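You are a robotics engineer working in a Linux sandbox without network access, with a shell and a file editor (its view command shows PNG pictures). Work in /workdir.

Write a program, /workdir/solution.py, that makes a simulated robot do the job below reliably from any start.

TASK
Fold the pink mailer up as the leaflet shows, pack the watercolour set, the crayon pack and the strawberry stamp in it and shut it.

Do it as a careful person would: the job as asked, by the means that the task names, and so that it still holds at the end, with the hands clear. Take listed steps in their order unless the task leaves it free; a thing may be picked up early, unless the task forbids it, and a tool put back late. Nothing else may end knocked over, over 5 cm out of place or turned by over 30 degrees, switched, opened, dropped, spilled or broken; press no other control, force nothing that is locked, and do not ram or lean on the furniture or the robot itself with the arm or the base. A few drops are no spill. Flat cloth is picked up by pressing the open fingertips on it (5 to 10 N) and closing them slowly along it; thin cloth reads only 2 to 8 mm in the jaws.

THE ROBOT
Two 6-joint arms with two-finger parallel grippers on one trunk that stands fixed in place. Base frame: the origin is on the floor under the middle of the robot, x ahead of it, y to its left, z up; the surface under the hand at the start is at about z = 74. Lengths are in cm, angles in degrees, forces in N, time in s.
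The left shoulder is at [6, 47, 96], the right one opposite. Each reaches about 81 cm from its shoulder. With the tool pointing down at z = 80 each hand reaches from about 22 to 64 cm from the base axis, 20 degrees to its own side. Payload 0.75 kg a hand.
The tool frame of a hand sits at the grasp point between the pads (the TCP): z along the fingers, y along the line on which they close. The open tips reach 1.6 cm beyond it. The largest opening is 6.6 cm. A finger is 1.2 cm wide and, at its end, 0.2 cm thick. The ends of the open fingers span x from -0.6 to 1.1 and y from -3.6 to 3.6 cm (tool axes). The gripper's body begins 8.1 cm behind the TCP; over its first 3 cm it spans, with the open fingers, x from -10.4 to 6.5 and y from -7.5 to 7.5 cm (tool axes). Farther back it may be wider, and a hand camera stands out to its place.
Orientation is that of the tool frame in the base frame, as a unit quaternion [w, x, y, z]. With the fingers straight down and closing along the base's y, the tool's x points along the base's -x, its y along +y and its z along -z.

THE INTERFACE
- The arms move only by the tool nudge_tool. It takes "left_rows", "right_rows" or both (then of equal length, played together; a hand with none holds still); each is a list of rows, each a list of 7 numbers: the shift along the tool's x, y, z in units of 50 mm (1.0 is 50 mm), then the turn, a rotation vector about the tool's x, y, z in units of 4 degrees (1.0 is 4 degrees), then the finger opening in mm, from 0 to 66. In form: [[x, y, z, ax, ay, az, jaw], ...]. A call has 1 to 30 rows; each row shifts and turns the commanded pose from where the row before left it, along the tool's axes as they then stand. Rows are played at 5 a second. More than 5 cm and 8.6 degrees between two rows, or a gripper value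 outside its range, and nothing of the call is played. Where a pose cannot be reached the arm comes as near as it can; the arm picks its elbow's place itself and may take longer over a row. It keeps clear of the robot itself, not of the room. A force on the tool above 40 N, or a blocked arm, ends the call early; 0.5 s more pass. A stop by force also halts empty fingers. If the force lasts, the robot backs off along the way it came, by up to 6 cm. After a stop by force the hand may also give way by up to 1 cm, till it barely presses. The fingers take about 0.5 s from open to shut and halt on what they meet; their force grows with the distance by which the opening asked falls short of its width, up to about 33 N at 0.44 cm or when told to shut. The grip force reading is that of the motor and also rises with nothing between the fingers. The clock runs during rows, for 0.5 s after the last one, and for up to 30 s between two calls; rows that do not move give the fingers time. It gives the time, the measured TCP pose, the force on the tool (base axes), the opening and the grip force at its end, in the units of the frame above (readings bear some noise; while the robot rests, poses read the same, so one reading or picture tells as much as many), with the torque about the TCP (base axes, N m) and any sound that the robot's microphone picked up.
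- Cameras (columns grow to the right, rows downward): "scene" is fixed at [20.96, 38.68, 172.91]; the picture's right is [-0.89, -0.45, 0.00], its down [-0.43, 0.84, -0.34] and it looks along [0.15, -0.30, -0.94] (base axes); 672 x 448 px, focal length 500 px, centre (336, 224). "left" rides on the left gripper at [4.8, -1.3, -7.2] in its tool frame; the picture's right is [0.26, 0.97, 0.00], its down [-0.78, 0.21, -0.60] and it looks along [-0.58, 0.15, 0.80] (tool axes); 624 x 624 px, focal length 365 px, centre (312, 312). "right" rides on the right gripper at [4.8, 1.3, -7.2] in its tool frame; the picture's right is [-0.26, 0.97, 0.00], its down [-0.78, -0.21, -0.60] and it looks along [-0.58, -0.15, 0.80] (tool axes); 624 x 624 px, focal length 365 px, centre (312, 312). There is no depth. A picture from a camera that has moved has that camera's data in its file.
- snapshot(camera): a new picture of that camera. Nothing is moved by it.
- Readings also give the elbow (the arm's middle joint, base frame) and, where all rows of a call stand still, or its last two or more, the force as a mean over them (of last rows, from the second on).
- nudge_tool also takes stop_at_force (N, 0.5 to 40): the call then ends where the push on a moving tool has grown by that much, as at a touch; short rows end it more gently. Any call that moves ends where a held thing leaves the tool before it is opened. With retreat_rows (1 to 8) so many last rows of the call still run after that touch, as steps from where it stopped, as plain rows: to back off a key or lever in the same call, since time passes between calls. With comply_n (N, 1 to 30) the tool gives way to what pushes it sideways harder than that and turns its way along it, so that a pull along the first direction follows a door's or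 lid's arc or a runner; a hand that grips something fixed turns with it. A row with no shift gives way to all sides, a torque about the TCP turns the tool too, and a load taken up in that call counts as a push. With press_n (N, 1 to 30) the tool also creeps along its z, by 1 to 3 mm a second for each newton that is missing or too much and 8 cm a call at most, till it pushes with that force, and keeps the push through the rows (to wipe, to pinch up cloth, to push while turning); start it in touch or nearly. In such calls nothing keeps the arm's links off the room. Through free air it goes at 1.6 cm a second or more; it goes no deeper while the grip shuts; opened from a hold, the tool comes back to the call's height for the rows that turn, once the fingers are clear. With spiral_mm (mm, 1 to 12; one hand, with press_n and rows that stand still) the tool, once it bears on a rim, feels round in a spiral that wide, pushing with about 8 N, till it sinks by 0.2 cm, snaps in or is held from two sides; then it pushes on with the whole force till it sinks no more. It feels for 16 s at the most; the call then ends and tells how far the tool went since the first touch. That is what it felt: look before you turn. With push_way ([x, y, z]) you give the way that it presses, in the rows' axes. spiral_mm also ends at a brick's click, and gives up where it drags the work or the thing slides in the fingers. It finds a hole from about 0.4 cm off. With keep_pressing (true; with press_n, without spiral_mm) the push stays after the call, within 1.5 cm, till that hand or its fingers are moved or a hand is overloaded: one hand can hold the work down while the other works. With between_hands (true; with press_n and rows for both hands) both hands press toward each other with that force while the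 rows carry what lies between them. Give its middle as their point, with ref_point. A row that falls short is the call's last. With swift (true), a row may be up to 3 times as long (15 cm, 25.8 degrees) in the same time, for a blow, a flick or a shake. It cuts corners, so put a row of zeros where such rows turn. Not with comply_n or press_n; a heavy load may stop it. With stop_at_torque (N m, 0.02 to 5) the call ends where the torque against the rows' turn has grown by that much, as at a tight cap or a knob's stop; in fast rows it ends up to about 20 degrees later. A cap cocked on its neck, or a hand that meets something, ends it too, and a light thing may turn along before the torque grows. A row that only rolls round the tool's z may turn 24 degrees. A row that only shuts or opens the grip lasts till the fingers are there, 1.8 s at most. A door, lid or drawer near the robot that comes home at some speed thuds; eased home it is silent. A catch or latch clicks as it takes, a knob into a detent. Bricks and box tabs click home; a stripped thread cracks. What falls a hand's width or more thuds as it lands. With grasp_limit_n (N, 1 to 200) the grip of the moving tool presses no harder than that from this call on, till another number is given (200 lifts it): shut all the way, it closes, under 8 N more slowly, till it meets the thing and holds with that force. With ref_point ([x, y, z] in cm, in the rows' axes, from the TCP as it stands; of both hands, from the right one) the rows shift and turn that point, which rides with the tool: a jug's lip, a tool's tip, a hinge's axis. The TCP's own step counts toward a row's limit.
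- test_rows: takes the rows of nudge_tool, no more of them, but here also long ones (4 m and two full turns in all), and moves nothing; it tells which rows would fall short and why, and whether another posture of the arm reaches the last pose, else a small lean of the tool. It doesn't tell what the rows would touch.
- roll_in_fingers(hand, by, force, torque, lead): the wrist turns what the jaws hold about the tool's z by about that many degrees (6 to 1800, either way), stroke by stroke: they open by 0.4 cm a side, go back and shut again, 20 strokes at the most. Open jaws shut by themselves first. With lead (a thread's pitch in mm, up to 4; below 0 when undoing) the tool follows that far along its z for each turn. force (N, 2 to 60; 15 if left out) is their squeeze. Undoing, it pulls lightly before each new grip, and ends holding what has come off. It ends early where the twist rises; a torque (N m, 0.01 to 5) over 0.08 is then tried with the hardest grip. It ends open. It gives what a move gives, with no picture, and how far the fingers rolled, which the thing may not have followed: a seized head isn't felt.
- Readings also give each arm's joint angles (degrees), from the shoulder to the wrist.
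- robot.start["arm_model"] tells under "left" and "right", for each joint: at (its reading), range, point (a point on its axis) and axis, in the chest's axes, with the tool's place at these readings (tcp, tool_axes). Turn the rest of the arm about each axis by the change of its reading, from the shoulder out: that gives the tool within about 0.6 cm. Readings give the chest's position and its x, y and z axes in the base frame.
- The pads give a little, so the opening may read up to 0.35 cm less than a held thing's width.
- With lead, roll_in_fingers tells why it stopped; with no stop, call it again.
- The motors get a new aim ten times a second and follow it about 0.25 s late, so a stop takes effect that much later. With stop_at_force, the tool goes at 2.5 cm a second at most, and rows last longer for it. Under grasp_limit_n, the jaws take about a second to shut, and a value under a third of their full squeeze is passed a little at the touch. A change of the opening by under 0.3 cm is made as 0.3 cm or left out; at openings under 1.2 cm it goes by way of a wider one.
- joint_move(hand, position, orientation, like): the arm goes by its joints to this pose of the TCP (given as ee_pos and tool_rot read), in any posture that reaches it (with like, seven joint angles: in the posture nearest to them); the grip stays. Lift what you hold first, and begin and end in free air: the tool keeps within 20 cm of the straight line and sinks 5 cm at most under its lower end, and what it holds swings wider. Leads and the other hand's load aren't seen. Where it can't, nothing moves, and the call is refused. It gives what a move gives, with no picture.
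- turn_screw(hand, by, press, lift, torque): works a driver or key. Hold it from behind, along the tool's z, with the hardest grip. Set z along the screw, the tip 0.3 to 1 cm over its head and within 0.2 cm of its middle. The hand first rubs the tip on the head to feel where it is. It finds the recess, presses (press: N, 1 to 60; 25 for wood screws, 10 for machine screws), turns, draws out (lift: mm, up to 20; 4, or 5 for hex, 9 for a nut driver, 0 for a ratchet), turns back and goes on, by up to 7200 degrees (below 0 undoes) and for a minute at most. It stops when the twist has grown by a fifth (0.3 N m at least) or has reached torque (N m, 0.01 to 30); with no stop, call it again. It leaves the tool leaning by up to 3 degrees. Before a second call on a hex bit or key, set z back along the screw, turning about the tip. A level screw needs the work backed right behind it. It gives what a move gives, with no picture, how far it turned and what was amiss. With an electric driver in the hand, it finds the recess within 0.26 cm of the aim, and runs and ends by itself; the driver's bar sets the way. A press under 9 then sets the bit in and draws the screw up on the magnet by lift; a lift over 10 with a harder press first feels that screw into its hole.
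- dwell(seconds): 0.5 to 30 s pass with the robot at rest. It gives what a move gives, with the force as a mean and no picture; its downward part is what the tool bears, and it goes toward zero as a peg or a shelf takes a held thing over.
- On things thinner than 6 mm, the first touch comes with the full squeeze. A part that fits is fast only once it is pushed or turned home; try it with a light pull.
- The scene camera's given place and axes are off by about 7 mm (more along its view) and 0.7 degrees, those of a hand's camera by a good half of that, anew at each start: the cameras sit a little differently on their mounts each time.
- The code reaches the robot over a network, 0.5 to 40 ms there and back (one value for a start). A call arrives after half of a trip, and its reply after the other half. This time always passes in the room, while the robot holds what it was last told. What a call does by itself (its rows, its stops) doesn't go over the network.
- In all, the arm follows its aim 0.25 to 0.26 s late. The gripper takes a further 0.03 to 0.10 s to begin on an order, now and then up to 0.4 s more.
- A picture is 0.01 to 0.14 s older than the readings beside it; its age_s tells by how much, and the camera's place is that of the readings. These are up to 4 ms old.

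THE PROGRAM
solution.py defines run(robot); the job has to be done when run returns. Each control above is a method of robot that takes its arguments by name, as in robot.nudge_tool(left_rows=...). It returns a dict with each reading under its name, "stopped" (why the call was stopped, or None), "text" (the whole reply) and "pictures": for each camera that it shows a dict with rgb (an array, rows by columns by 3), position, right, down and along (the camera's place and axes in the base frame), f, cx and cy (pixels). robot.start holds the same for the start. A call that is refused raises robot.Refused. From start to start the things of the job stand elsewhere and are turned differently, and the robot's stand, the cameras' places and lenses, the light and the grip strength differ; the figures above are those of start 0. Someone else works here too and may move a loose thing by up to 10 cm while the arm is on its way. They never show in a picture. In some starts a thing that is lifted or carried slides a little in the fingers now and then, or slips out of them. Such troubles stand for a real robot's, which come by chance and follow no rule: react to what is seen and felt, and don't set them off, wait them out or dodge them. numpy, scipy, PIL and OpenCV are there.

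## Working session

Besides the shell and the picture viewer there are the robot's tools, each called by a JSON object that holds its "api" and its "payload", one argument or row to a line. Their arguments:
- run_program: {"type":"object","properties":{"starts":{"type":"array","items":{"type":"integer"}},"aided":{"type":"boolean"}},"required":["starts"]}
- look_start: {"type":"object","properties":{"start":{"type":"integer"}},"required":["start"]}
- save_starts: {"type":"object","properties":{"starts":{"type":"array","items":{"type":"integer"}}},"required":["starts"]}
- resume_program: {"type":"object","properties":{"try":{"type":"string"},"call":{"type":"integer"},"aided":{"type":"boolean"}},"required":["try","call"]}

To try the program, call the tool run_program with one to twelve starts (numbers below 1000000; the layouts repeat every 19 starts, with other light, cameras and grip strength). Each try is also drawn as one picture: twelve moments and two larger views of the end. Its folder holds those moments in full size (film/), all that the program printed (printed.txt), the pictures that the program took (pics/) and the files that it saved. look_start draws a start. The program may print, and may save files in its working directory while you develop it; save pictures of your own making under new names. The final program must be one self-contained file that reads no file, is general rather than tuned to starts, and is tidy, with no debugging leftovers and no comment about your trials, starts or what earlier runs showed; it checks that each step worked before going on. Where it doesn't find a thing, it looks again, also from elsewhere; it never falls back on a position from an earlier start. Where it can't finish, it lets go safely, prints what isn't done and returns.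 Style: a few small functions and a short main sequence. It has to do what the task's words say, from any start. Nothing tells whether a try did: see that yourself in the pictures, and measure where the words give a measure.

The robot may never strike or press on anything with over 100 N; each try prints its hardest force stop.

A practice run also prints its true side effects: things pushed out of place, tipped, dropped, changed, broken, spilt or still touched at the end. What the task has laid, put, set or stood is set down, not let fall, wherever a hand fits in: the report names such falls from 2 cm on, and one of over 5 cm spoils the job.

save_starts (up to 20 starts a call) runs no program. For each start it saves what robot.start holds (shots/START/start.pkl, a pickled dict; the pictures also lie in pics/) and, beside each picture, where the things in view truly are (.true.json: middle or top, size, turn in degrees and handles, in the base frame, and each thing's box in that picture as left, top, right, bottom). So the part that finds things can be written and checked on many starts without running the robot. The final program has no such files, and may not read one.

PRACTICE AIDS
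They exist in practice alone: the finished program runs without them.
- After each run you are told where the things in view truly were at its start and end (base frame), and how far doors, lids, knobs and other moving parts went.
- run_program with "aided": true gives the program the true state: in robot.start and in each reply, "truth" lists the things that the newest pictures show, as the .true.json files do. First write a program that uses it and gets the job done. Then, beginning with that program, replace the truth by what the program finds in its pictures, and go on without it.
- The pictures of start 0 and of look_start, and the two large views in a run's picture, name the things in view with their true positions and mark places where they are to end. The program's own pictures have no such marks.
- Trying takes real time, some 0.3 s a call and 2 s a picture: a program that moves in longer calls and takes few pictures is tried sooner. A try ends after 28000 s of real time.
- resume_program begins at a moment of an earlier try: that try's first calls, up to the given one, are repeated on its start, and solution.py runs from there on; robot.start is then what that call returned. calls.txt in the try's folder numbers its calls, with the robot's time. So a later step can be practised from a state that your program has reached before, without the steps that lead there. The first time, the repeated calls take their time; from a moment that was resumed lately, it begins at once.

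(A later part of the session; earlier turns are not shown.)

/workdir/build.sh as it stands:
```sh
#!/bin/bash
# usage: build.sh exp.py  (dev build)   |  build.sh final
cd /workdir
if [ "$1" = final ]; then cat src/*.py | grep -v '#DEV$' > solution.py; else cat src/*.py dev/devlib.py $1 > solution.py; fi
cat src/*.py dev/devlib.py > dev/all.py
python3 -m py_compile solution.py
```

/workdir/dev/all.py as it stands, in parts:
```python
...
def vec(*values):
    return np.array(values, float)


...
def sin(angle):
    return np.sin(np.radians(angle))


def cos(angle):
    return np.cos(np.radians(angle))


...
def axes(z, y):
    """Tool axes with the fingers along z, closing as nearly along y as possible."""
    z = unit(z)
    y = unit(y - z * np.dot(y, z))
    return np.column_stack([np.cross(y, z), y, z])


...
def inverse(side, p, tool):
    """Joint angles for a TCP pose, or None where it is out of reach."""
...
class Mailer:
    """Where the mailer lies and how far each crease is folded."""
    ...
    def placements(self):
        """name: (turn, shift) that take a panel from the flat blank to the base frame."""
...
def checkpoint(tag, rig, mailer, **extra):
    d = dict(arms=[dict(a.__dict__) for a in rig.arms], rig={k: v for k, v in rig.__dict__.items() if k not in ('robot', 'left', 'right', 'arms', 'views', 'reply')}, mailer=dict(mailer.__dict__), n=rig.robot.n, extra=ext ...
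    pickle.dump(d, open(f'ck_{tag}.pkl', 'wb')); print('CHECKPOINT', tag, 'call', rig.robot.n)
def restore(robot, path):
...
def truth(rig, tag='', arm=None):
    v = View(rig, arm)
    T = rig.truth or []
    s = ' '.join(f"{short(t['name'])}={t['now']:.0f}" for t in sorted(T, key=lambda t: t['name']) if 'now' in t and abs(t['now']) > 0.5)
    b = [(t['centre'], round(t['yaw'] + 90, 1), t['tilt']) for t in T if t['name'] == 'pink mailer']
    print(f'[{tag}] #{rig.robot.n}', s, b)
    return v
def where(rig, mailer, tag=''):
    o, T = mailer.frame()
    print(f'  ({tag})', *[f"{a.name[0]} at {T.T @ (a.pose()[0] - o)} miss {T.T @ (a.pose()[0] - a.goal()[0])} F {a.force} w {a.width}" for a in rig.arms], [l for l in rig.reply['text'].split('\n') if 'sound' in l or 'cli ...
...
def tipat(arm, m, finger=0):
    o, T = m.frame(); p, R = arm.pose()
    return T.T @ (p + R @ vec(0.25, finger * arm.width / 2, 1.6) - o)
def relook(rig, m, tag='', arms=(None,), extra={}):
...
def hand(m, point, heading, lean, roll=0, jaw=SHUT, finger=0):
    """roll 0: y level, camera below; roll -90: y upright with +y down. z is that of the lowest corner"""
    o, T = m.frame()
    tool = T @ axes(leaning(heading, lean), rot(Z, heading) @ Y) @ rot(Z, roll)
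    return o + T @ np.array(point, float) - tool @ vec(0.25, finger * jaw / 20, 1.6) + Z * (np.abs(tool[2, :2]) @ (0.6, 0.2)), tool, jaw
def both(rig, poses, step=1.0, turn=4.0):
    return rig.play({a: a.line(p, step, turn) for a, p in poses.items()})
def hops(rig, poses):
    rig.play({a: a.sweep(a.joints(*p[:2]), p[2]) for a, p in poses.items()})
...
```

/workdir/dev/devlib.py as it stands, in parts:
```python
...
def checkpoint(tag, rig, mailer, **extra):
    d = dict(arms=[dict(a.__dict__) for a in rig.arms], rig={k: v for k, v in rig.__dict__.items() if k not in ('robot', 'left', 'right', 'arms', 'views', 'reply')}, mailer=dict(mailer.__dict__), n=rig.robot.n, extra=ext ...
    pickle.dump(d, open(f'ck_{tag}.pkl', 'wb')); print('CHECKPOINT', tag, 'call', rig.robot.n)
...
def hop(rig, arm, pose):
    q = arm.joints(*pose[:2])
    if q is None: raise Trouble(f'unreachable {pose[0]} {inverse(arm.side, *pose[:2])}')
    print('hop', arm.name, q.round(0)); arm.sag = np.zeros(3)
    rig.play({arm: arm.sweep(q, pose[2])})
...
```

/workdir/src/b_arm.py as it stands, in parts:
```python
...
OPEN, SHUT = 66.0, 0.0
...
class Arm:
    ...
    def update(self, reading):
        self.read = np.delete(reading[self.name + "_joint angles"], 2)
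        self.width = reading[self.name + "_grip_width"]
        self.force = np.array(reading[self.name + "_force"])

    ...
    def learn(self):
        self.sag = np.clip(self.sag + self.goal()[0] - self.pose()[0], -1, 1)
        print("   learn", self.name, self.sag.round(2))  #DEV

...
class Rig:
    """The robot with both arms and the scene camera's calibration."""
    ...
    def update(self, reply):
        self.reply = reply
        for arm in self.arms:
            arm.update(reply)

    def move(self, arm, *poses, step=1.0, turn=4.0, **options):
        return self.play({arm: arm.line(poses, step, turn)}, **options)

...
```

```bash
cd /workdir; cat > dev/e9.py <<'EOF'
def run(robot):
    rig, m = restore(robot, '/workdir/runs/018_start5/ck_A.pkl')
    L, R = rig.arms
    H = lambda z: hand(m, (-2, -3, z), 90, 30, 0, 45)
    rig.move(R, H(4)); relook(rig, m, 'start')
    u, h, e, lean = 20.5, 9.7, 15.53, 12
    G = lambda v, z: hand(m, (u, -e - v, z), 75, 45, 0, 0)
    S = lambda v, z, j=OPEN: hand(m, (u, e + v, z), -90, lean, -90, j, 1)
    hops(rig, {L: S(1.5, 6), R: G(1.5, 6)})
    both(rig, {L: [S(1.0, 1.2)], R: [G(1.2, 1.2)]}); L.learn(); R.learn()
    both(rig, {L: [S(0.8, -0.1)], R: [G(1.0, -0.2)]}, 0.4); where(rig, m, 'down')
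    both(rig, {L: [S(-1.6, -0.1)], R: [G(-1.6, -0.2)]}, 0.4); print(tipat(L, m, 1), tipat(R, m)); truth(rig, 'squeezed')
    for v, z in ((-1.7, 0.8), (-2.0, 1.8), (-2.8, 2.8), (-4, 3.0)):
        rig.move(L, S(v, z), step=0.5); print(tipat(L, m, 1), tipat(R, m)); truth(rig, 'lift', L)
    rig.move(R, G(-0.3, -0.2))
    rig.move(L, S(-5.8, 3.0), step=0.5); print(tipat(L, m, 1), tipat(R, m)); truth(rig, 'up', L)
    checkpoint('wing', rig, m)
EOF
./build.sh dev/e9.py
```

```text
(no output)
```

{"api": "resume_program", "payload": {
  "try": "018_start5",
  "call": 44,
  "aided": true
}}

```text
start 5: the program ran to its end; ended at 109 s after 18 calls; force stops 0; side effects: none; picture: runs/023_start5/film.png
truly, at the start (base frame, cm): pink mailer middle [31.0, 2.2, 74.1], turned -102.0 degrees; watercolour set middle [52.5, -29.1, 75.7], turned -86.0 degrees; pink mailer inside top [31.4, 2.2, 74.3], turned -102.0 degrees; crayon pack middle [43.7, -30.0, 75.7], turned -81.0 degrees; strawberry stamp middle [61.2, -28.2, 75.8], turned -79.0 degrees; pink mailer back wall middle [40.9, 0.1, 74.1], turned to -0.0 degrees (shut 90.0, open 0.0); pink mailer left outer wall middle [34.1, 16.2, 74.1], turned to 0.0 degrees (shut 90.0, open 0.0); pink mailer left back ear middle [43.6, 13.3, 74.1], turned to 0.0 degrees (shut 90.0, open 0.0); pink mailer front wall middle [21.2, 4.4, 74.1], turned to 0.0 degrees (shut 90.0, open 0.0); pink mailer left wall top middle [34.8, 19.8, 74.1], turned to 0.0 degrees (shut 90.0, open 0.0); pink mailer lid middle [50.5, -2.0, 74.1], turned to 0.0 degrees (shut 90.0, open 0.0); pink mailer right outer wall middle [28.0, -11.7, 74.1], turned to 0.0 degrees (shut 90.0, open 0.0); pink mailer right back ear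 middle [37.9, -13.1, 74.1], turned to 0.0 degrees (shut 90.0, open 0.0); pink mailer left front ear middle [24.2, 17.5, 74.1], turned to -0.0 degrees (shut 90.0, open 0.0); pink mailer left lid wing middle [53.2, 10.0, 74.1], turned to 0.0 degrees (shut 90.0, open 0.0); pink mailer left inner wall middle [35.6, 23.4, 74.1], turned to 0.0 degrees (shut 90.0, open 0.0)
truly, at the end (base frame, cm): pink mailer middle [32.2, 9.5, 74.2], turned -84.0 degrees; watercolour set middle [52.5, -29.1, 75.7], turned -86.0 degrees; pink mailer inside top [32.6, 9.6, 74.3], turned -84.0 degrees; crayon pack middle [43.7, -30.0, 75.7], turned -81.0 degrees; strawberry stamp middle [61.2, -28.2, 75.8], turned -79.0 degrees; pink mailer right lid wing middle [53.5, -0.4, 74.1], turned to -0.0 degrees (shut 90.0, open 0.0); pink mailer left lid wing middle [50.8, 23.9, 74.2], turned to 0.2 degrees (shut 90.0, open 0.0); pink mailer lid middle [52.1, 11.7, 74.2], turned to 0.0 degrees (shut 90.0, open 0.0); pink mailer right back ear middle [43.6, -2.8, 74.2], turned to 0.0 degrees (shut 90.0, open 0.0); pink mailer left back ear middle [40.6, 24.0, 74.2], turned to 0.0 degrees (shut 90.0, open 0.0); pink mailer tuck flap middle [61.5, 12.8, 74.2], turned to 0.0 degrees (shut 90.0, open 0.0); pink mailer back wall middle [42.2, 10.6, 74.2], turned to -0.0 degrees (shut 90.0, open 0.0); pink mailer right outer wall middle [33.8, -4.6, 74.2], turned to 0.0 degrees (shut 90.0, open 0.0); pink mailer right wall top middle [34.2, -8.4, 74.2], turned to 0.0 degrees (shut 90.0, open 0.0); pink mailer right inner wall middle [34.7, -12.0, 74.2], turned to 0.0 degrees (shut 90.0, open 0.0); pink mailer left outer wall middle [30.6, 23.7, 74.2], turned to 0.0 degrees (shut 90.0, open 0.0)
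truly, parts that move: pink mailer back wall turns from 90 (shut) to 0 (open) degrees: -0 at the start, -0 to -0 on the way, -0 at the end; pink mailer left outer wall turns from 90 (shut) to 0 (open) degrees: 0 at the start, 0 to 0 on the way, 0 at the end; pink mailer left back ear turns from 90 (shut) to 0 (open) degrees: 0 at the start, 0 to 0 on the way, 0 at the end; pink mailer front wall turns from 90 (shut) to 0 (open) degrees: 0 at the start, 0 to 0 on the way, 0 at the end; pink mailer left wall top turns from 90 (shut) to 0 (open) degrees: 0 at the start, 0 to 0 on the way, 0 at the end; pink mailer lid turns from 90 (shut) to 0 (open) degrees: 0 at the start, 0 to 0 on the way, 0 at the end; pink mailer right outer wall turns from 90 (shut) to 0 (open) degrees: 0 at the start, 0 to 0 on the way, 0 at the end; pink mailer right back ear turns from 90 (shut) to 0 (open) degrees: 0 at the start, 0 to 0 on the way, 0 at the end
[start] #46  [([31.9, 10.7, 74.2], 8.0, 0)]
    fit 185 0.04 [31.65 10.25  7.54]
   learn left [0.23 0.1  0.23]
   learn right [-0.24  0.18  0.16]
  (down) l at [20.97 13.29  2.5 ] miss [ 0.22 -0.14  0.31] F [-12.    4.    3.6] w 6.6 r at [ 20.12 -17.25   1.58] miss [-0.14  0.2   0.05] F [-16.  -10.2   6.8] w 0.0 []
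[20.7  14.25  0.09] [ 20.78 -14.04   0.54]
[squeezed] #51  [([32.3, 9.6, 74.2], 7.0, 0)]
[20.77 13.8   1.19] [ 20.64 -13.85   0.54]
[lift] #53  [([32.3, 9.7, 74.2], 7.0, 0)]
[20.66 13.43  2.17] [ 20.69 -13.83   0.6 ]
[lift] #55  [([32.3, 9.7, 74.1], 7.0, 0)]
[20.66 12.62  3.08] [ 20.74 -13.83   0.55]
[lift] #57  [([32.2, 9.7, 74.2], 7.0, 0)]
[20.73 11.55  3.19] [ 20.67 -13.74   0.55]
[lift] #59  [([32.2, 9.7, 74.2], 7.0, 0)]
[20.7   9.64  3.23] [ 20.51 -14.88   0.66]
[up] #62  [([32.2, 9.5, 74.2], 6.0, 0)]
CHECKPOINT wing call 62
```

```bash
cd /workdir; cat > dev/t1.py <<'EOF'
exec(open('/workdir/dev/all.py').read())
rig, m = restore(None, '/workdir/runs/018_start5/ck_A.pkl')
L, R = rig.arms
for lean in (15,25,35,45):
  for hd in (90,75):
    for roll,f in ((-90,1),(90,-1)):
        p = hand(m,(20.5,-16.5,0),hd,lean,roll,OPEN,f)
        print(lean,hd,roll,inverse(-1,*p[:2]))
EOF
python3 dev/t1.py
```

```text
15 90 -90 None
15 90 90 None
15 75 -90 None
15 75 90 None
25 90 -90 None
25 90 90 None
25 75 -90 [  38.5    73.32   24.1    18.92   65.33 -139.54]
25 75 90 [38.16 77.84 14.95 18.41 69.82 41.72]
35 90 -90 [  34.57   71.74   29.92   34.31   65.2  -164.23]
35 90 90 [34.36 74.8  23.69 33.58 67.94 17.5 ]
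35 75 -90 [  36.04   63.66   46.4    33.33   49.4  -154.13]
35 75 90 [35.7  64.81 44.04 32.89 50.59 26.39]
45 90 -90 [  31.72   68.01   41.42   48.52   59.56 -177.59]
45 90 90 [31.53 69.71 37.91 47.75 60.9   3.82]
45 75 -90 [  33.6    60.21   57.61   52.56   42.31 -173.23]
45 75 90 [33.27 61.1  55.76 51.77 43.14  7.63]
```

```bash
cd /workdir; sed -i 's/G = lambda v, z: hand(m, (u, -e - v, z), 75, 45, 0, 0)/G = lambda v, z: hand(m, (u, -e - v, z), 75, 40, 90, OPEN, -1)/; s/tipat(R, m))/tipat(R, m, -1))/g' dev/e9.py; ./build.sh dev/e9.py
```

```text
(no output)
```

{"api": "resume_program", "payload": {
  "try": "018_start5",
  "call": 44,
  "aided": true
}}

```text
start 5: the program ran to its end; ended at 109 s after 18 calls; force stops 0; side effects: prize right dust is still touched; prize left dust is still touched; picture: runs/024_start5/film.png
truly, at the start (base frame, cm): pink mailer middle [31.0, 2.2, 74.1], turned -102.0 degrees; watercolour set middle [52.5, -29.1, 75.7], turned -86.0 degrees; pink mailer inside top [31.4, 2.2, 74.3], turned -102.0 degrees; crayon pack middle [43.7, -30.0, 75.7], turned -81.0 degrees; strawberry stamp middle [61.2, -28.2, 75.8], turned -79.0 degrees; pink mailer back wall middle [40.9, 0.1, 74.1], turned to -0.0 degrees (shut 90.0, open 0.0); pink mailer left outer wall middle [34.1, 16.2, 74.1], turned to 0.0 degrees (shut 90.0, open 0.0); pink mailer left back ear middle [43.6, 13.3, 74.1], turned to 0.0 degrees (shut 90.0, open 0.0); pink mailer front wall middle [21.2, 4.4, 74.1], turned to 0.0 degrees (shut 90.0, open 0.0); pink mailer left wall top middle [34.8, 19.8, 74.1], turned to 0.0 degrees (shut 90.0, open 0.0); pink mailer lid middle [50.5, -2.0, 74.1], turned to 0.0 degrees (shut 90.0, open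 0.0); pink mailer right outer wall middle [28.0, -11.7, 74.1], turned to 0.0 degrees (shut 90.0, open 0.0); pink mailer right back ear middle [37.9, -13.1, 74.1], turned to 0.0 degrees (shut 90.0, open 0.0); pink mailer left front ear middle [24.2, 17.5, 74.1], turned to -0.0 degrees (shut 90.0, open 0.0); pink mailer left lid wing middle [53.2, 10.0, 74.1], turned to 0.0 degrees (shut 90.0, open 0.0); pink mailer left inner wall middle [35.6, 23.4, 74.1], turned to 0.0 degrees (shut 90.0, open 0.0)
truly, at the end (base frame, cm): pink mailer middle [33.6, 9.1, 74.2], turned -83.0 degrees; watercolour set middle [52.5, -29.1, 75.7], turned -86.0 degrees; pink mailer inside top [34.0, 9.2, 74.3], turned -83.0 degrees; crayon pack middle [43.7, -30.0, 75.7], turned -81.0 degrees; strawberry stamp middle [61.2, -28.2, 75.8], turned -79.0 degrees; pink mailer right lid wing middle [55.0, -0.5, 74.2], turned to 0.1 degrees (shut 90.0, open 0.0); pink mailer left lid wing middle [52.0, 23.2, 75.7], turned to 38.9 degrees (shut 90.0, open 0.0); pink mailer right back ear middle [45.1, -3.0, 74.2], turned to 0.0 degrees (shut 90.0, open 0.0); pink mailer left back ear middle [41.7, 23.8, 74.2], turned to 0.2 degrees (shut 90.0, open 0.0); pink mailer lid middle [53.3, 11.6, 74.1], turned to 0.0 degrees (shut 90.0, open 0.0); pink mailer tuck flap middle [62.8, 12.8, 74.2], turned to 0.1 degrees (shut 90.0, open 0.0); pink mailer back wall middle [43.5, 10.4, 74.2], turned to -0.0 degrees (shut 90.0, open 0.0); pink mailer right outer wall middle [35.3, -5.0, 74.2], turned to -0.0 degrees (shut 90.0, open 0.0); pink mailer left outer wall middle [31.8, 23.3, 74.2], turned to 0.0 degrees (shut 90.0, open 0.0); pink mailer right wall top middle [35.8, -8.7, 74.2], turned to 0.0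 degrees (shut 90.0, open 0.0); pink mailer left wall top middle [31.3, 27.0, 74.2], turned to 0.0 degrees (shut 90.0, open 0.0)
truly, parts that move: pink mailer back wall turns from 90 (shut) to 0 (open) degrees: -0 at the start, -0 to -0 on the way, -0 at the end; pink mailer left outer wall turns from 90 (shut) to 0 (open) degrees: 0 at the start, 0 to 0 on the way, 0 at the end; pink mailer left back ear turns from 90 (shut) to 0 (open) degrees: 0 at the start, 0 to 0.2 on the way, 0.2 at the end; pink mailer front wall turns from 90 (shut) to 0 (open) degrees: 0 at the start, 0 to 0 on the way, 0 at the end; pink mailer left wall top turns from 90 (shut) to 0 (open) degrees: 0 at the start, 0 to 0 on the way, 0 at the end; pink mailer lid turns from 90 (shut) to 0 (open) degrees: 0 at the start, 0 to 0 on the way, 0 at the end; pink mailer right outer wall turns from 90 (shut) to 0 (open) degrees: 0 at the start, 0 to 0 on the way, -0 at the end; pink mailer right back ear turns from 90 (shut) to 0 (open) degrees: 0 at the start, 0 to 0 on the way, 0 at the end
[start] #46  [([31.9, 10.7, 74.2], 8.0, 0)]
    fit 185 0.04 [31.65 10.25  7.54]
   learn left [0.17 0.04 0.11]
   learn right [-0.12  0.17  0.17]
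  (down) l at [20.88 13.27  2.33] miss [ 0.13 -0.16  0.14] F [-12.7   4.6   3.6] w 6.6 r at [ 21.08 -15.02   3.33] miss [-0.05  0.13  0.05] F [-18.6 -13.5   7.2] w 6.6 []
[21.09 15.31 -0.  ] [ 21.67 -15.8   -0.08]
[squeezed] #51  [([32.7, 10.3, 74.2], 9.0, 0)]
[21.03 15.38  0.5 ] [ 21.76 -15.73  -0.01]
[lift] #53 LLW=5 [([32.7, 10.3, 74.1], 9.0, 0)]
[21.2  15.18  1.68] [ 21.69 -15.75  -0.13]
[lift] #55 LLW=17 [([32.7, 10.4, 74.1], 9.0, 0)]
[21.47 14.46  3.22] [ 21.73 -15.72  -0.07]
[lift] #57 LLW=34 [([32.9, 10.6, 74.2], 8.0, 0)]
[21.93 14.08  3.59] [ 21.84 -15.8   -0.  ]
[lift] #59 LLW=38 [([33.1, 10.7, 74.2], 7.0, 0)]
[22.22 12.3   3.68] [ 21.97 -17.58  -0.09]
[up] #62 LLW=39 [([33.6, 9.1, 74.2], 7.0, 0)]
CHECKPOINT wing call 62
```

```bash
cd /workdir; cat >> dev/devlib.py <<'EOF'
def posed(m, **st):
    c = Mailer(0, 0, 0); c.state = dict(m.state); c.state.update(st); return c
def onpanel(m, name, point, z, y, jaw):
    """TCP pose fixed to a panel, given in flat coordinates"""
    turn, shift = m.placements()[name]
    return shift + turn @ vec(*point), turn @ axes(np.array(z, float), np.array(y, float)), jaw
EOF
cat > dev/e9.py <<'EOF'
def run(robot):
    rig, m = restore(robot, '/workdir/runs/018_start5/ck_A.pkl')
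    L, R = rig.arms
    H = lambda z: hand(m, (0, -7, z), 90, 45, 0, 45)
    rig.move(R, hand(m, (-2, -3, 4), 90, 30, 0, 45)); relook(rig, m, 'start')
    u, h, e, lean = 21, 9.7, 15.53, 35
    G = lambda v, z: hand(m, (u, -e - v, z), 80, 40, 90, OPEN, -1)
    S = lambda v, z, j=OPEN: hand(m, (u, e + v, z), -90, lean, -90, j, 1)
    A = lambda a, c: S((e - h - c) * cos(a) - (e - h), (e - h - c) * sin(a))
    hops(rig, {L: S(1.5, 6), R: G(1.5, 6)})
    both(rig, {L: [S(1.0, 1.2)], R: [G(1.2, 1.2)]}); L.learn(); R.learn()
    both(rig, {L: [S(0.8, -0.1)], R: [G(1.0, -0.2)]}, 0.4)
    both(rig, {L: [S(-1.2, -0.1)], R: [G(-1.2, -0.2)]}, 0.4); print(tipat(L, m, 1), tipat(R, m, -1)); truth(rig, 'squeezed')
    for a, c, g in ((15, 1.2, 1.2), (35, 1.2, 1.0), (50, 1.2, 0.6), (60, 1.8, 0.2)):
        both(rig, {L: [A(a, c)], R: [G(-g, -0.2)]}, 0.5); print(tipat(L, m, 1), tipat(R, m, -1)); truth(rig, 'lift', L)
    rig.move(R, G(1.5, 0.2), G(1.5, 5)); hop(rig, R, H(5)); relook(rig, m, 'up', (None,))
    rig.move(R, H(1)); rig.move(R, H(-0.7), step=0.5)
    m.state['wing', 1] = 55
    W = lambda b, l, j: onpanel(posed(m, back=b, lid=l), ('wing', 1), (u, 13.8, 0.15), -Y, -Z, j)
    rig.move(L, W(0, 0, SHUT), step=0.5); rig.move(L, W(0, 0, SHUT)); where(rig, m, 'pinch')
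    checkpoint('pinch', rig, m)
    for b, l in ((15, -15), (30, -30), (45, -45), (60, -60), (75, -75)):
        rig.move(L, W(b, l, SHUT), step=0.6); where(rig, m); truth(rig, f'{b}')
EOF
./build.sh dev/e9.py
```

```text
(no output)
```

{"api": "resume_program", "payload": {
  "try": "018_start5",
  "call": 44,
  "aided": true
}}

```text
start 5: the program crashed; ended at 100 s after 5 calls; force stops 0; side effects: none; picture: runs/025_start5/film.png
truly, at the start (base frame, cm): pink mailer middle [31.0, 2.2, 74.1], turned -102.0 degrees; watercolour set middle [52.5, -29.1, 75.7], turned -86.0 degrees; pink mailer inside top [31.4, 2.2, 74.3], turned -102.0 degrees; crayon pack middle [43.7, -30.0, 75.7], turned -81.0 degrees; strawberry stamp middle [61.2, -28.2, 75.8], turned -79.0 degrees; pink mailer back wall middle [40.9, 0.1, 74.1], turned to -0.0 degrees (shut 90.0, open 0.0); pink mailer left outer wall middle [34.1, 16.2, 74.1], turned to 0.0 degrees (shut 90.0, open 0.0); pink mailer left back ear middle [43.6, 13.3, 74.1], turned to 0.0 degrees (shut 90.0, open 0.0); pink mailer front wall middle [21.2, 4.4, 74.1], turned to 0.0 degrees (shut 90.0, open 0.0); pink mailer left wall top middle [34.8, 19.8, 74.1], turned to 0.0 degrees (shut 90.0, open 0.0); pink mailer lid middle [50.5, -2.0, 74.1], turned to 0.0 degrees (shut 90.0, open 0.0); pink mailer right outer wall middle [28.0, -11.7, 74.1], turned to 0.0 degrees (shut 90.0, open 0.0); pink mailer right back ear middle [37.9, -13.1, 74.1], turned to 0.0 degrees (shut 90.0, open 0.0); pink mailer left front ear middle [24.2, 17.5, 74.1], turned to -0.0 degrees (shut 90.0, open 0.0); pink mailer left lid wing middle [53.2, 10.0, 74.1], turned to 0.0 degrees (shut 90.0, open 0.0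); pink mailer left inner wall middle [35.6, 23.4, 74.1], turned to 0.0 degrees (shut 90.0, open 0.0)
truly, at the end (base frame, cm): pink mailer middle [31.9, 10.7, 74.2], turned -82.0 degrees; watercolour set middle [52.5, -29.1, 75.7], turned -86.0 degrees; pink mailer inside top [32.3, 10.7, 74.3], turned -82.0 degrees; crayon pack middle [43.7, -30.0, 75.7], turned -81.0 degrees; strawberry stamp middle [61.2, -28.2, 75.8], turned -79.0 degrees; pink mailer left lid wing middle [50.1, 25.6, 74.2], turned to 0.1 degrees (shut 90.0, open 0.0); pink mailer right lid wing middle [53.5, 1.3, 74.2], turned to 0.1 degrees (shut 90.0, open 0.0); pink mailer left back ear middle [39.9, 25.4, 74.2], turned to 0.0 degrees (shut 90.0, open 0.0); pink mailer right back ear middle [43.6, -1.3, 74.2], turned to 0.0 degrees (shut 90.0, open 0.0); pink mailer lid middle [51.7, 13.4, 74.2], turned to -0.0 degrees (shut 90.0, open 0.0); pink mailer tuck flap middle [61.1, 14.7, 74.2], turned to 0.0 degrees (shut 90.0, open 0.0); pink mailer back wall middle [41.9, 12.0, 74.2], turned to -0.0 degrees (shut 90.0, open 0.0); pink mailer left outer wall middle [30.0, 24.8, 74.2], turned to 0.0 degrees (shut 90.0, open 0.0); pink mailer right outer wall middle [33.9, -3.5, 74.2], turned to 0.0 degrees (shut 90.0, open 0.0); pink mailer left wall top middle [29.5, 28.5, 74.2], turned to 0.0 degrees (shut 90.0, open 0.0); pink mailer right wall top middle [34.4, -7.2, 74.2], turned to 0.0 degrees (shut 90.0, open 0.0)
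truly, parts that move: pink mailer back wall turns from 90 (shut) to 0 (open) degrees: -0 at the start, -0 to -0 on the way, -0 at the end; pink mailer left outer wall turns from 90 (shut) to 0 (open) degrees: 0 at the start, 0 to 0 on the way, 0 at the end; pink mailer left back ear turns from 90 (shut) to 0 (open) degrees: 0 at the start, 0 to 0 on the way, 0 at the end; pink mailer front wall turns from 90 (shut) to 0 (open) degrees: 0 at the start, 0 to 0 on the way, 0 at the end; pink mailer left wall top turns from 90 (shut) to 0 (open) degrees: 0 at the start, 0 to 0 on the way, 0 at the end; pink mailer lid turns from 90 (shut) to 0 (open) degrees: 0 at the start, 0 to 0 on the way, -0 at the end; pink mailer right outer wall turns from 90 (shut) to 0 (open) degrees: 0 at the start, 0 to 0 on the way, 0 at the end; pink mailer right back ear turns from 90 (shut) to 0 (open) degrees: 0 at the start, 0 to 0 on the way, 0 at the end
[start] #46  [([31.9, 10.7, 74.2], 8.0, 0)]
    fit 185 0.04 [31.65 10.25  7.54]
   learn left [-0.14  0.09 -0.03]
   learn right [-0.27  0.09  0.19]
Traceback (most recent call last):
  File "solution.py", line 689, in run
    both(rig, {L: [S(-1.2, -0.1)], R: [G(-1.2, -0.2)]}, 0.4); print(tipat(L, m, 1), tipat(R, m, -1)); truth(rig, 'squeezed')
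    ~~~~^^^^^^^^^^^^^^^^^^^^^^^^^^^^^^^^^^^^^^^^^^^^^^^^^^^^
  File "solution.py", line 656, in both
    return rig.play({a: a.line(p, step, turn) for a, p in poses.items()})
                        ~~~~~~^^^^^^^^^^^^^^^
  File "solution.py", line 171, in line
    raise Trouble(f"the {self.name} hand can't reach {np.round(p, 1)}")
<run_path>.Trouble: the right hand can't reach [54.7  0.3 77.3]
```

```bash
cd /workdir; cat > dev/dry.py <<'EOF'
"""kinematic dry run of solution.py: catches unreachable poses and typos"""
import sys, os, io, contextlib
os.makedirs('/tmp/dry', exist_ok=True); os.chdir('/tmp/dry')
g = {'__name__': 'sol'}
exec(compile(open('/workdir/solution.py').read(), 'solution.py', 'exec'), g)
np = g['np']
class Fake:
    start = {}; Refused = Exception
    def dwell(self, **k): return {}
    def __getattr__(self, n): return lambda **k: {}
margins = []
def play(self, tracks, **o):
    for arm, track in tracks.items():
        for q, jaw in track:
            arm.aim = arm.read = q; arm.jaw = jaw; arm.width = jaw / 10
            d = np.minimum(q - g['JOINT_LOW'], g['JOINT_HIGH'] - q); margins.append((d.min(), arm.name, int(d.argmin()), q.round(0)))
    self.reply = {'text': '', 'stopped': None}
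    return True
g['Rig'].play = play; g['Rig'].update = lambda s, r: None
for n in ('truth', 'relook', 'checkpoint', 'where', 'ang', 'look', 'check', 'report'): g[n] = lambda *a, **k: None
buf = io.StringIO()
try:
    with contextlib.redirect_stdout(buf): g['run'](Fake())
    print('dry ok; least margin', min(margins, key=lambda x: x[0]) if margins else None)
except Exception:
    import traceback; print(''.join(traceback.format_exc().splitlines(True)[-9:]))
EOF
sed -i 's/-e - v, z), 80, 40, 90/-e - v, z), 75, 42, 90/' dev/e9.py; ./build.sh dev/e9.py; python3 dev/dry.py
```

```text
dry ok; least margin (np.float64(1.1814241638551977), 'right', 1, array([35., 66., 44., 46., 45., 21.]))
```

{"api": "resume_program", "payload": {
  "try": "018_start5",
  "call": 44,
  "aided": true
}}

```text
start 5: the program ran to its end; ended at 125 s after 32 calls; force stops 0; side effects: prize is still touched; picture: runs/026_start5/film.png
truly, at the start (base frame, cm): pink mailer middle [31.0, 2.2, 74.1], turned -102.0 degrees; watercolour set middle [52.5, -29.1, 75.7], turned -86.0 degrees; pink mailer inside top [31.4, 2.2, 74.3], turned -102.0 degrees; crayon pack middle [43.7, -30.0, 75.7], turned -81.0 degrees; strawberry stamp middle [61.2, -28.2, 75.8], turned -79.0 degrees; pink mailer back wall middle [40.9, 0.1, 74.1], turned to -0.0 degrees (shut 90.0, open 0.0); pink mailer left outer wall middle [34.1, 16.2, 74.1], turned to 0.0 degrees (shut 90.0, open 0.0); pink mailer left back ear middle [43.6, 13.3, 74.1], turned to 0.0 degrees (shut 90.0, open 0.0); pink mailer front wall middle [21.2, 4.4, 74.1], turned to 0.0 degrees (shut 90.0, open 0.0); pink mailer left wall top middle [34.8, 19.8, 74.1], turned to 0.0 degrees (shut 90.0, open 0.0);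 pink mailer lid middle [50.5, -2.0, 74.1], turned to 0.0 degrees (shut 90.0, open 0.0); pink mailer right outer wall middle [28.0, -11.7, 74.1], turned to 0.0 degrees (shut 90.0, open 0.0); pink mailer right back ear middle [37.9, -13.1, 74.1], turned to 0.0 degrees (shut 90.0, open 0.0); pink mailer left front ear middle [24.2, 17.5, 74.1], turned to -0.0 degrees (shut 90.0, open 0.0); pink mailer left lid wing middle [53.2, 10.0, 74.1], turned to 0.0 degrees (shut 90.0, open 0.0); pink mailer left inner wall middle [35.6, 23.4, 74.1], turned to 0.0 degrees (shut 90.0, open 0.0)
truly, at the end (base frame, cm): pink mailer middle [32.3, 11.6, 74.1], turned -79.0 degrees; watercolour set middle [52.5, -29.1, 75.7], turned -86.0 degrees; pink mailer inside top [32.7, 11.7, 74.3], turned -79.0 degrees; crayon pack middle [43.7, -30.0, 75.7], turned -81.0 degrees; strawberry stamp middle [61.2, -28.2, 75.8], turned -79.0 degrees; pink mailer right outer wall middle [34.9, -2.4, 74.1], turned to 0.0 degrees (shut 90.0, open 0.0); pink mailer right back ear middle [44.5, 0.1, 74.2], turned to 0.0 degrees (shut 90.0, open 0.0); pink mailer left lid wing middle [49.8, 27.3, 74.2], turned to 0.0 degrees (shut 90.0, open 0.0); pink mailer left back ear middle [39.6, 26.7, 74.2], turned to 0.0 degrees (shut 90.0, open 0.0); pink mailer right front ear middle [25.0, -3.5, 74.2], turned to 0.0 degrees (shut 90.0, open 0.0); pink mailer back wall middle [42.2, 13.4, 74.1], turned to 0.0 degrees (shut 90.0, open 0.0); pink mailer front wall middle [22.4, 9.8, 74.2], turned to 0.0 degrees (shut 90.0, open 0.0); pink mailer right inner wall middle [36.2, -9.7, 74.2], turned to -0.0 degrees (shut 90.0, open 0.0); pink mailer lid middle [51.9, 15.2, 74.2], turned to -0.0 degrees (shut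 90.0, open 0.0); pink mailer left outer wall middle [29.7, 25.6, 74.2], turned to 0.0 degrees (shut 90.0, open 0.0); pink mailer left wall top middle [29.0, 29.3, 74.2], turned to 0.0 degrees (shut 90.0, open 0.0)
truly, parts that move: pink mailer back wall turns from 90 (shut) to 0 (open) degrees: -0 at the start, -0 to -0 on the way, 0 at the end; pink mailer left outer wall turns from 90 (shut) to 0 (open) degrees: 0 at the start, 0 to 0 on the way, 0 at the end; pink mailer left back ear turns from 90 (shut) to 0 (open) degrees: 0 at the start, 0 to 0 on the way, 0 at the end; pink mailer front wall turns from 90 (shut) to 0 (open) degrees: 0 at the start, 0 to 0 on the way, 0 at the end; pink mailer left wall top turns from 90 (shut) to 0 (open) degrees: 0 at the start, 0 to 0 on the way, 0 at the end; pink mailer lid turns from 90 (shut) to 0 (open) degrees: 0 at the start, 0 to 0 on the way, -0 at the end; pink mailer right outer wall turns from 90 (shut) to 0 (open) degrees: 0 at the start, 0 to 0 on the way, 0 at the end; pink mailer right back ear turns from 90 (shut) to 0 (open) degrees: 0 at the start, 0 to 0 on the way, 0 at the end
[start] #46  [([31.9, 10.7, 74.2], 8.0, 0)]
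    fit 188 0.05 [31.66 10.26  7.54]
   learn left [-0.01  0.12 -0.04]
   learn right [-0.12  0.14  0.21]
[21.6  15.53  0.03] [ 21.84 -15.72  -0.12]
[squeezed] #51  [([32.5, 10.5, 74.2], 9.0, 0)]
[21.22 14.71  1.18] [ 21.35 -14.92  -0.1 ]
[lift] #53  [([32.2, 11.0, 74.2], 10.0, 0)]
[21.13 13.5   2.82] [ 20.79 -14.21  -0.03]
[lift] #55  [([32.0, 11.2, 74.2], 11.0, 0)]
[21.02 12.65  3.7 ] [ 21.08 -14.77   0.13]
[lift] #57  [([32.0, 11.2, 74.2], 11.0, 0)]
[20.98 11.79  3.62] [ 21.14 -15.15   0.16]
[lift] #59  [([32.0, 11.2, 74.2], 11.0, 0)]
hop right [  50.   39.   94.   74.   31. -103.]
[up] #62  [([32.0, 11.2, 74.2], 11.0, 0)]
    fit 195 0.05 [31.79 10.78 10.4 ]
  (pinch) l at [20.9  12.15  3.4 ] miss [-0.1   0.09 -0.11] F [ 3.  -1.3  4.4] w 0.0 r at [ 0.68 -7.64  1.9 ] miss [0.68 0.31 0.87] F [-6.7 -8.5 11.8] w 4.49 []
CHECKPOINT pinch call 66
  () l at [20.71 12.34  5.19] miss [-0.06  0.29 -0.08] F [12.1 -3.4 -7.7] w 0.0 r at [ 0.69 -7.63  1.92] miss [0.69 0.32 0.88] F [-6.  -8.3 11.1] w 4.49 []
[15] #68  [([32.3, 11.6, 74.1], 11.0, 0)]
  () l at [19.92 12.11  6.8 ] miss [-0.17  0.06 -0.11] F [12.9 -2.3 -7.2] w 0.0 r at [ 0.73 -7.59  1.97] miss [0.73 0.36 0.94] F [-5.3 -7.5 10.8] w 4.49 []
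[30] #70  [([32.3, 11.6, 74.1], 11.0, 0)]
  () l at [18.88 12.09  8.28] miss [-0.12  0.04 -0.04] F [12.  -2.5 -7.5] w 0.0 r at [ 0.73 -7.59  1.97] miss [0.73 0.36 0.94] F [-4.2 -6.2 10. ] w 4.49 []
[45] #72  [([32.3, 11.6, 74.1], 11.0, 0)]
  () l at [17.61 12.07  9.36] miss [ 0.01  0.02 -0.03] F [11.4 -2.9 -5.7] w 0.0 r at [ 0.73 -7.59  1.97] miss [0.73 0.36 0.94] F [-4.  -6.1 11. ] w 4.49 []
[60] #74  [([32.3, 11.6, 74.1], 11.0, 0)]
  () l at [15.82 11.96 10.06] miss [-0.14 -0.09 -0.01] F [12.3 -2.5 -4.7] w 0.0 r at [ 0.76 -7.57  1.92] miss [0.76 0.38 0.89] F [-2.7 -5.4 10. ] w 4.49 []
[75] #76  [([32.3, 11.6, 74.1], 11.0, 0)]
```

```bash
cd /workdir; sed -i 's/21, 9.7, 15.53, 35/21, 9.7, 15.53, 10/; s/((15, 1.2, 1.2), (35, 1.2, 1.0), (50, 1.2, 0.6), (60, 1.8, 0.2))/((10, 1.4, 1.4), (25, 1.4, 1.2), (45, 1.2, 0.8), (65, 1.0, 0.4), (85, 1.8, 0.1))/; s/m.state\[.wing., 1\] = 55/m.state["wing", 1] = 75/; s/S(-1.2, -0.1)\], R: \[G(-1.2/S(-1.4, -0.1)], R: [G(-1.4/' dev/e9.py; ./build.sh dev/e9.py; python3 dev/dry.py
```

```text
dry ok; least margin (np.float64(0.875740584786243), 'right', 1, array([35., 66., 44., 45., 45., 21.]))
```

{"api": "resume_program", "payload": {
  "try": "018_start5",
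  "call": 44,
  "aided": true
}}

```text
start 5: the program ran to its end; ended at 126 s after 34 calls; force stops 0; side effects: prize is still touched; picture: runs/027_start5/film.png
truly, at the start (base frame, cm): pink mailer middle [31.0, 2.2, 74.1], turned -102.0 degrees; watercolour set middle [52.5, -29.1, 75.7], turned -86.0 degrees; pink mailer inside top [31.4, 2.2, 74.3], turned -102.0 degrees; crayon pack middle [43.7, -30.0, 75.7], turned -81.0 degrees; strawberry stamp middle [61.2, -28.2, 75.8], turned -79.0 degrees; pink mailer back wall middle [40.9, 0.1, 74.1], turned to -0.0 degrees (shut 90.0, open 0.0); pink mailer left outer wall middle [34.1, 16.2, 74.1], turned to 0.0 degrees (shut 90.0, open 0.0); pink mailer left back ear middle [43.6, 13.3, 74.1], turned to 0.0 degrees (shut 90.0, open 0.0); pink mailer front wall middle [21.2, 4.4, 74.1], turned to 0.0 degrees (shut 90.0, open 0.0); pink mailer left wall top middle [34.8, 19.8, 74.1], turned to 0.0 degrees (shut 90.0, open 0.0); pink mailer lid middle [50.5, -2.0, 74.1], turned to 0.0 degrees (shut 90.0, open 0.0); pink mailer right outer wall middle [28.0, -11.7, 74.1], turned to 0.0 degrees (shut 90.0, open 0.0); pink mailer right back ear middle [37.9, -13.1, 74.1], turned to 0.0 degrees (shut 90.0, open 0.0); pink mailer left front ear middle [24.2, 17.5, 74.1], turned to -0.0 degrees (shut 90.0, open 0.0); pink mailer left lid wing middle [53.2, 10.0, 74.1], turned to 0.0 degrees (shut 90.0, open 0.0); pink mailer left inner wall middle [35.6, 23.4, 74.1], turned to 0.0 degrees (shut 90.0, open 0.0)
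truly, at the end (base frame, cm): pink mailer middle [32.6, 10.2, 74.1], turned -82.0 degrees; watercolour set middle [52.5, -29.1, 75.7], turned -86.0 degrees; pink mailer inside top [33.0, 10.3, 74.3], turned -82.0 degrees; crayon pack middle [43.7, -30.0, 75.7], turned -81.0 degrees; strawberry stamp middle [61.2, -28.2, 75.8], turned -79.0 degrees; pink mailer right outer wall middle [34.5, -3.9, 74.1], turned to 0.0 degrees (shut 90.0, open 0.0); pink mailer left lid wing middle [51.0, 24.0, 76.2], turned to 53.9 degrees (shut 90.0, open 0.0); pink mailer right wall top middle [35.1, -7.6, 74.2], turned to -0.0 degrees (shut 90.0, open 0.0); pink mailer right back ear middle [44.3, -1.8, 74.2], turned to 0.1 degrees (shut 90.0, open 0.0); pink mailer back wall middle [42.6, 11.6, 74.2], turned to 0.0 degrees (shut 90.0, open 0.0); pink mailer right front ear middle [24.6, -4.5, 74.2], turned to 0.1 degrees (shut 90.0, open 0.0); pink mailer left back ear middle [40.6, 24.9, 74.2], turned to 0.1 degrees (shut 90.0, open 0.0); pink mailer front wall middle [22.7, 8.9, 74.2], turned to 0.0 degrees (shut 90.0, open 0.0); pink mailer right inner wall middle [35.5, -11.2, 74.2], turned to -0.0 degrees (shut 90.0, open 0.0); pink mailer lid middle [52.4, 12.9, 74.2], turned to -0.0 degrees (shut 90.0, open 0.0); pink mailer left outer wall middle [30.7, 24.3, 74.2], turned to 0.0 degrees (shut 90.0, open 0.0)
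truly, parts that move: pink mailer back wall turns from 90 (shut) to 0 (open) degrees: -0 at the start, -0 to -0 on the way, 0 at the end; pink mailer left outer wall turns from 90 (shut) to 0 (open) degrees: 0 at the start, 0 to 0 on the way, 0 at the end; pink mailer left back ear turns from 90 (shut) to 0 (open) degrees: 0 at the start, 0 to 0.1 on the way, 0.1 at the end; pink mailer front wall turns from 90 (shut) to 0 (open) degrees: 0 at the start, 0 to 0 on the way, 0 at the end; pink mailer left wall top turns from 90 (shut) to 0 (open) degrees: 0 at the start, 0 to 0 on the way, 0 at the end; pink mailer lid turns from 90 (shut) to 0 (open) degrees: 0 at the start, 0 to 0 on the way, -0 at the end; pink mailer right outer wall turns from 90 (shut) to 0 (open) degrees: 0 at the start, 0 to 0.1 on the way, 0 at the end; pink mailer right back ear turns from 90 (shut) to 0 (open) degrees: 0 at the start, 0 to 0.1 on the way, 0.1 at the end
[start] #46  [([31.9, 10.7, 74.2], 8.0, 0)]
    fit 185 0.04 [31.65 10.25  7.54]
   learn left [0.18 0.09 0.04]
   learn right [-0.21  0.12  0.11]
[21.44 15.51 -0.12] [ 21.95 -15.65  -0.07]
[squeezed] #51  [([32.6, 10.3, 74.2], 9.0, 0)]
[21.44 15.49  0.44] [ 21.96 -15.66  -0.03]
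[lift] #53 LLW=5 [([32.6, 10.3, 74.2], 9.0, 0)]
[21.62 15.28  1.55] [ 21.91 -15.67  -0.02]
[lift] #55 LLW=16 [([32.6, 10.4, 74.2], 9.0, 0)]
[21.66 13.98  3.67] [ 21.84 -15.87   0.03]
[lift] #57 LLW=40 [([32.6, 10.3, 74.2], 8.0, 0)]
[21.72 12.31  5.12] [ 21.72 -15.99   0.05]
[lift] #59 LLW=60 [([32.6, 10.3, 74.2], 8.0, 0)]
[21.91 10.3   5.73] [ 21.44 -16.17  -0.04]
[lift] #61 LLW=80 [([32.7, 10.3, 74.2], 8.0, 0)]
hop right [  50.   39.   94.   74.   31. -103.]
[up] #64 LLW=82 [([32.7, 10.3, 74.2], 8.0, 0)]
    fit 199 0.07 [32.43  9.86  7.36]
  (pinch) l at [21.42  9.27  7.34] miss [ 0.42 -1.49  3.23] F [ 5.7 -7.9 16.2] w 0.0 r at [ 0.57 -7.51  1.94] miss [0.57 0.44 0.91] F [-6.4 -7.6 10.7] w 4.49 []
CHECKPOINT pinch call 68
  () l at [21.47 10.7   7.5 ] miss [ 0.7  -0.06  1.63] F [14.3 -4.   2.1] w 0.0 r at [ 0.68 -7.58  1.93] miss [0.68 0.37 0.9 ] F [-6.  -6.8 10.8] w 4.49 []
[15] #70 LLW=86 [([32.7, 10.3, 74.1], 8.0, 0)]
  () l at [20.05 10.7   7.49] miss [-0.04 -0.06 -0.02] F [14.3 -4.8 -5.5] w 0.0 r at [ 0.73 -7.53  2.  ] miss [0.73 0.42 0.96] F [-5.5 -6.5  9.9] w 4.49 []
[30] #72 LLW=54 [([32.6, 10.2, 74.1], 8.0, 0)]
  () l at [19.02 10.74  9.  ] miss [ 0.01 -0.03  0.08] F [13.9 -5.9 -5.5] w 0.0 r at [ 0.71 -7.55  1.9 ] miss [0.71 0.4  0.87] F [-4.2 -4.6 10.1] w 4.49 []
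[45] #74 LLW=54 [([32.6, 10.2, 74.1], 8.0, 0)]
  () l at [17.71 10.58 10.16] miss [ 0.11 -0.19  0.16] F [13.6 -5.5 -5.1] w 0.0 r at [ 0.71 -7.55  1.9 ] miss [0.71 0.4  0.87] F [-4.3 -4.   9.1] w 4.49 []
[60] #76 LLW=54 [([32.6, 10.2, 74.1], 8.0, 0)]
  () l at [15.96 10.57 10.75] miss [ 0.   -0.19  0.07] F [14.9 -6.3 -4.2] w 0.0 r at [ 0.75 -7.51  1.95] miss [0.75 0.44 0.92] F [-3.4 -4.7 10.2] w 4.49 []
[75] #78 LLW=54 [([32.6, 10.2, 74.1], 8.0, 0)]
```

```bash
cd /workdir; cat >> dev/devlib.py <<'EOF'
STATES = {}
def _state(rig):
    import copy
    return copy.deepcopy(dict(arms=[dict(a.__dict__) for a in rig.arms], rig={k: v for k, v in rig.__dict__.items() if k not in ('robot', 'left', 'right', 'arms', 'views', 'reply', 'm', 'truth')}, mailer=dict(rig.m.__dict__), n=rig.robot.n))
def _save(rig):
    if getattr(rig, 'm', None) is not None and hasattr(rig.robot, 'n'):
        STATES[rig.robot.n] = _state(rig); pickle.dump(STATES, open('states.pkl', 'wb'))
_play = Rig.play
def _play2(self, tracks, **o):
    _save(self); r = _play(self, tracks, **o); _save(self); return r
Rig.play = _play2
def at(robot, name, n):
    """state of try `name` after call n"""
    S = pickle.load(open(f'/workdir/runs/{name}/states.pkl', 'rb'))
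    k = max(k for k in S if k <= n); d = S[k]; d['n'] = n
    pickle.dump(d, open('/tmp/_ck.pkl', 'wb'))
    rig, m = restore(robot, '/tmp/_ck.pkl'); STATES.update({j: s for j, s in S.items() if j < k})
    return rig, m
_restore = restore
def restore(robot, path):
    rig, m = _restore(robot, path); rig.m = m; return rig, m
EOF
sed -i "s/'views', 'reply')}, mailer=dict(mailer/'views', 'reply', 'm')}, mailer=dict(mailer/" dev/devlib.py
cat > dev/e10.py <<'EOF'
def run(robot):
    rig, m = restore(robot, '/workdir/runs/027_start5/ck_pinch.pkl')
    L, R = rig.arms
    u = 21
    m.state['wing', 1] = 60
    W = lambda b, l, j, d=13.8: onpanel(posed(m, back=b, lid=l), ('wing', 1), (u, d, 0.15), -Y, -Z, j)
    rig.move(L, W(0, 0, SHUT, 19), W(0, 0, 40, 19), W(0, 0, 40), step=0.7); rig.move(L, W(0, 0, SHUT), W(0, 0, SHUT), W(0, 0, SHUT)); where(rig, m, 'pinch')
    for b, l in ((15, -15), (30, -30), (45, -45), (60, -60), (75, -75), (90, -85)):
        rig.move(L, W(b, l, SHUT), step=0.6); where(rig, m); truth(rig, f'{b}')
EOF
./build.sh dev/e10.py; python3 dev/dry.py
```

```text
dry ok; least margin (np.float64(26.47887498745562), 'left', 1, array([16., 41., 91., 40., 44., -8.]))
```

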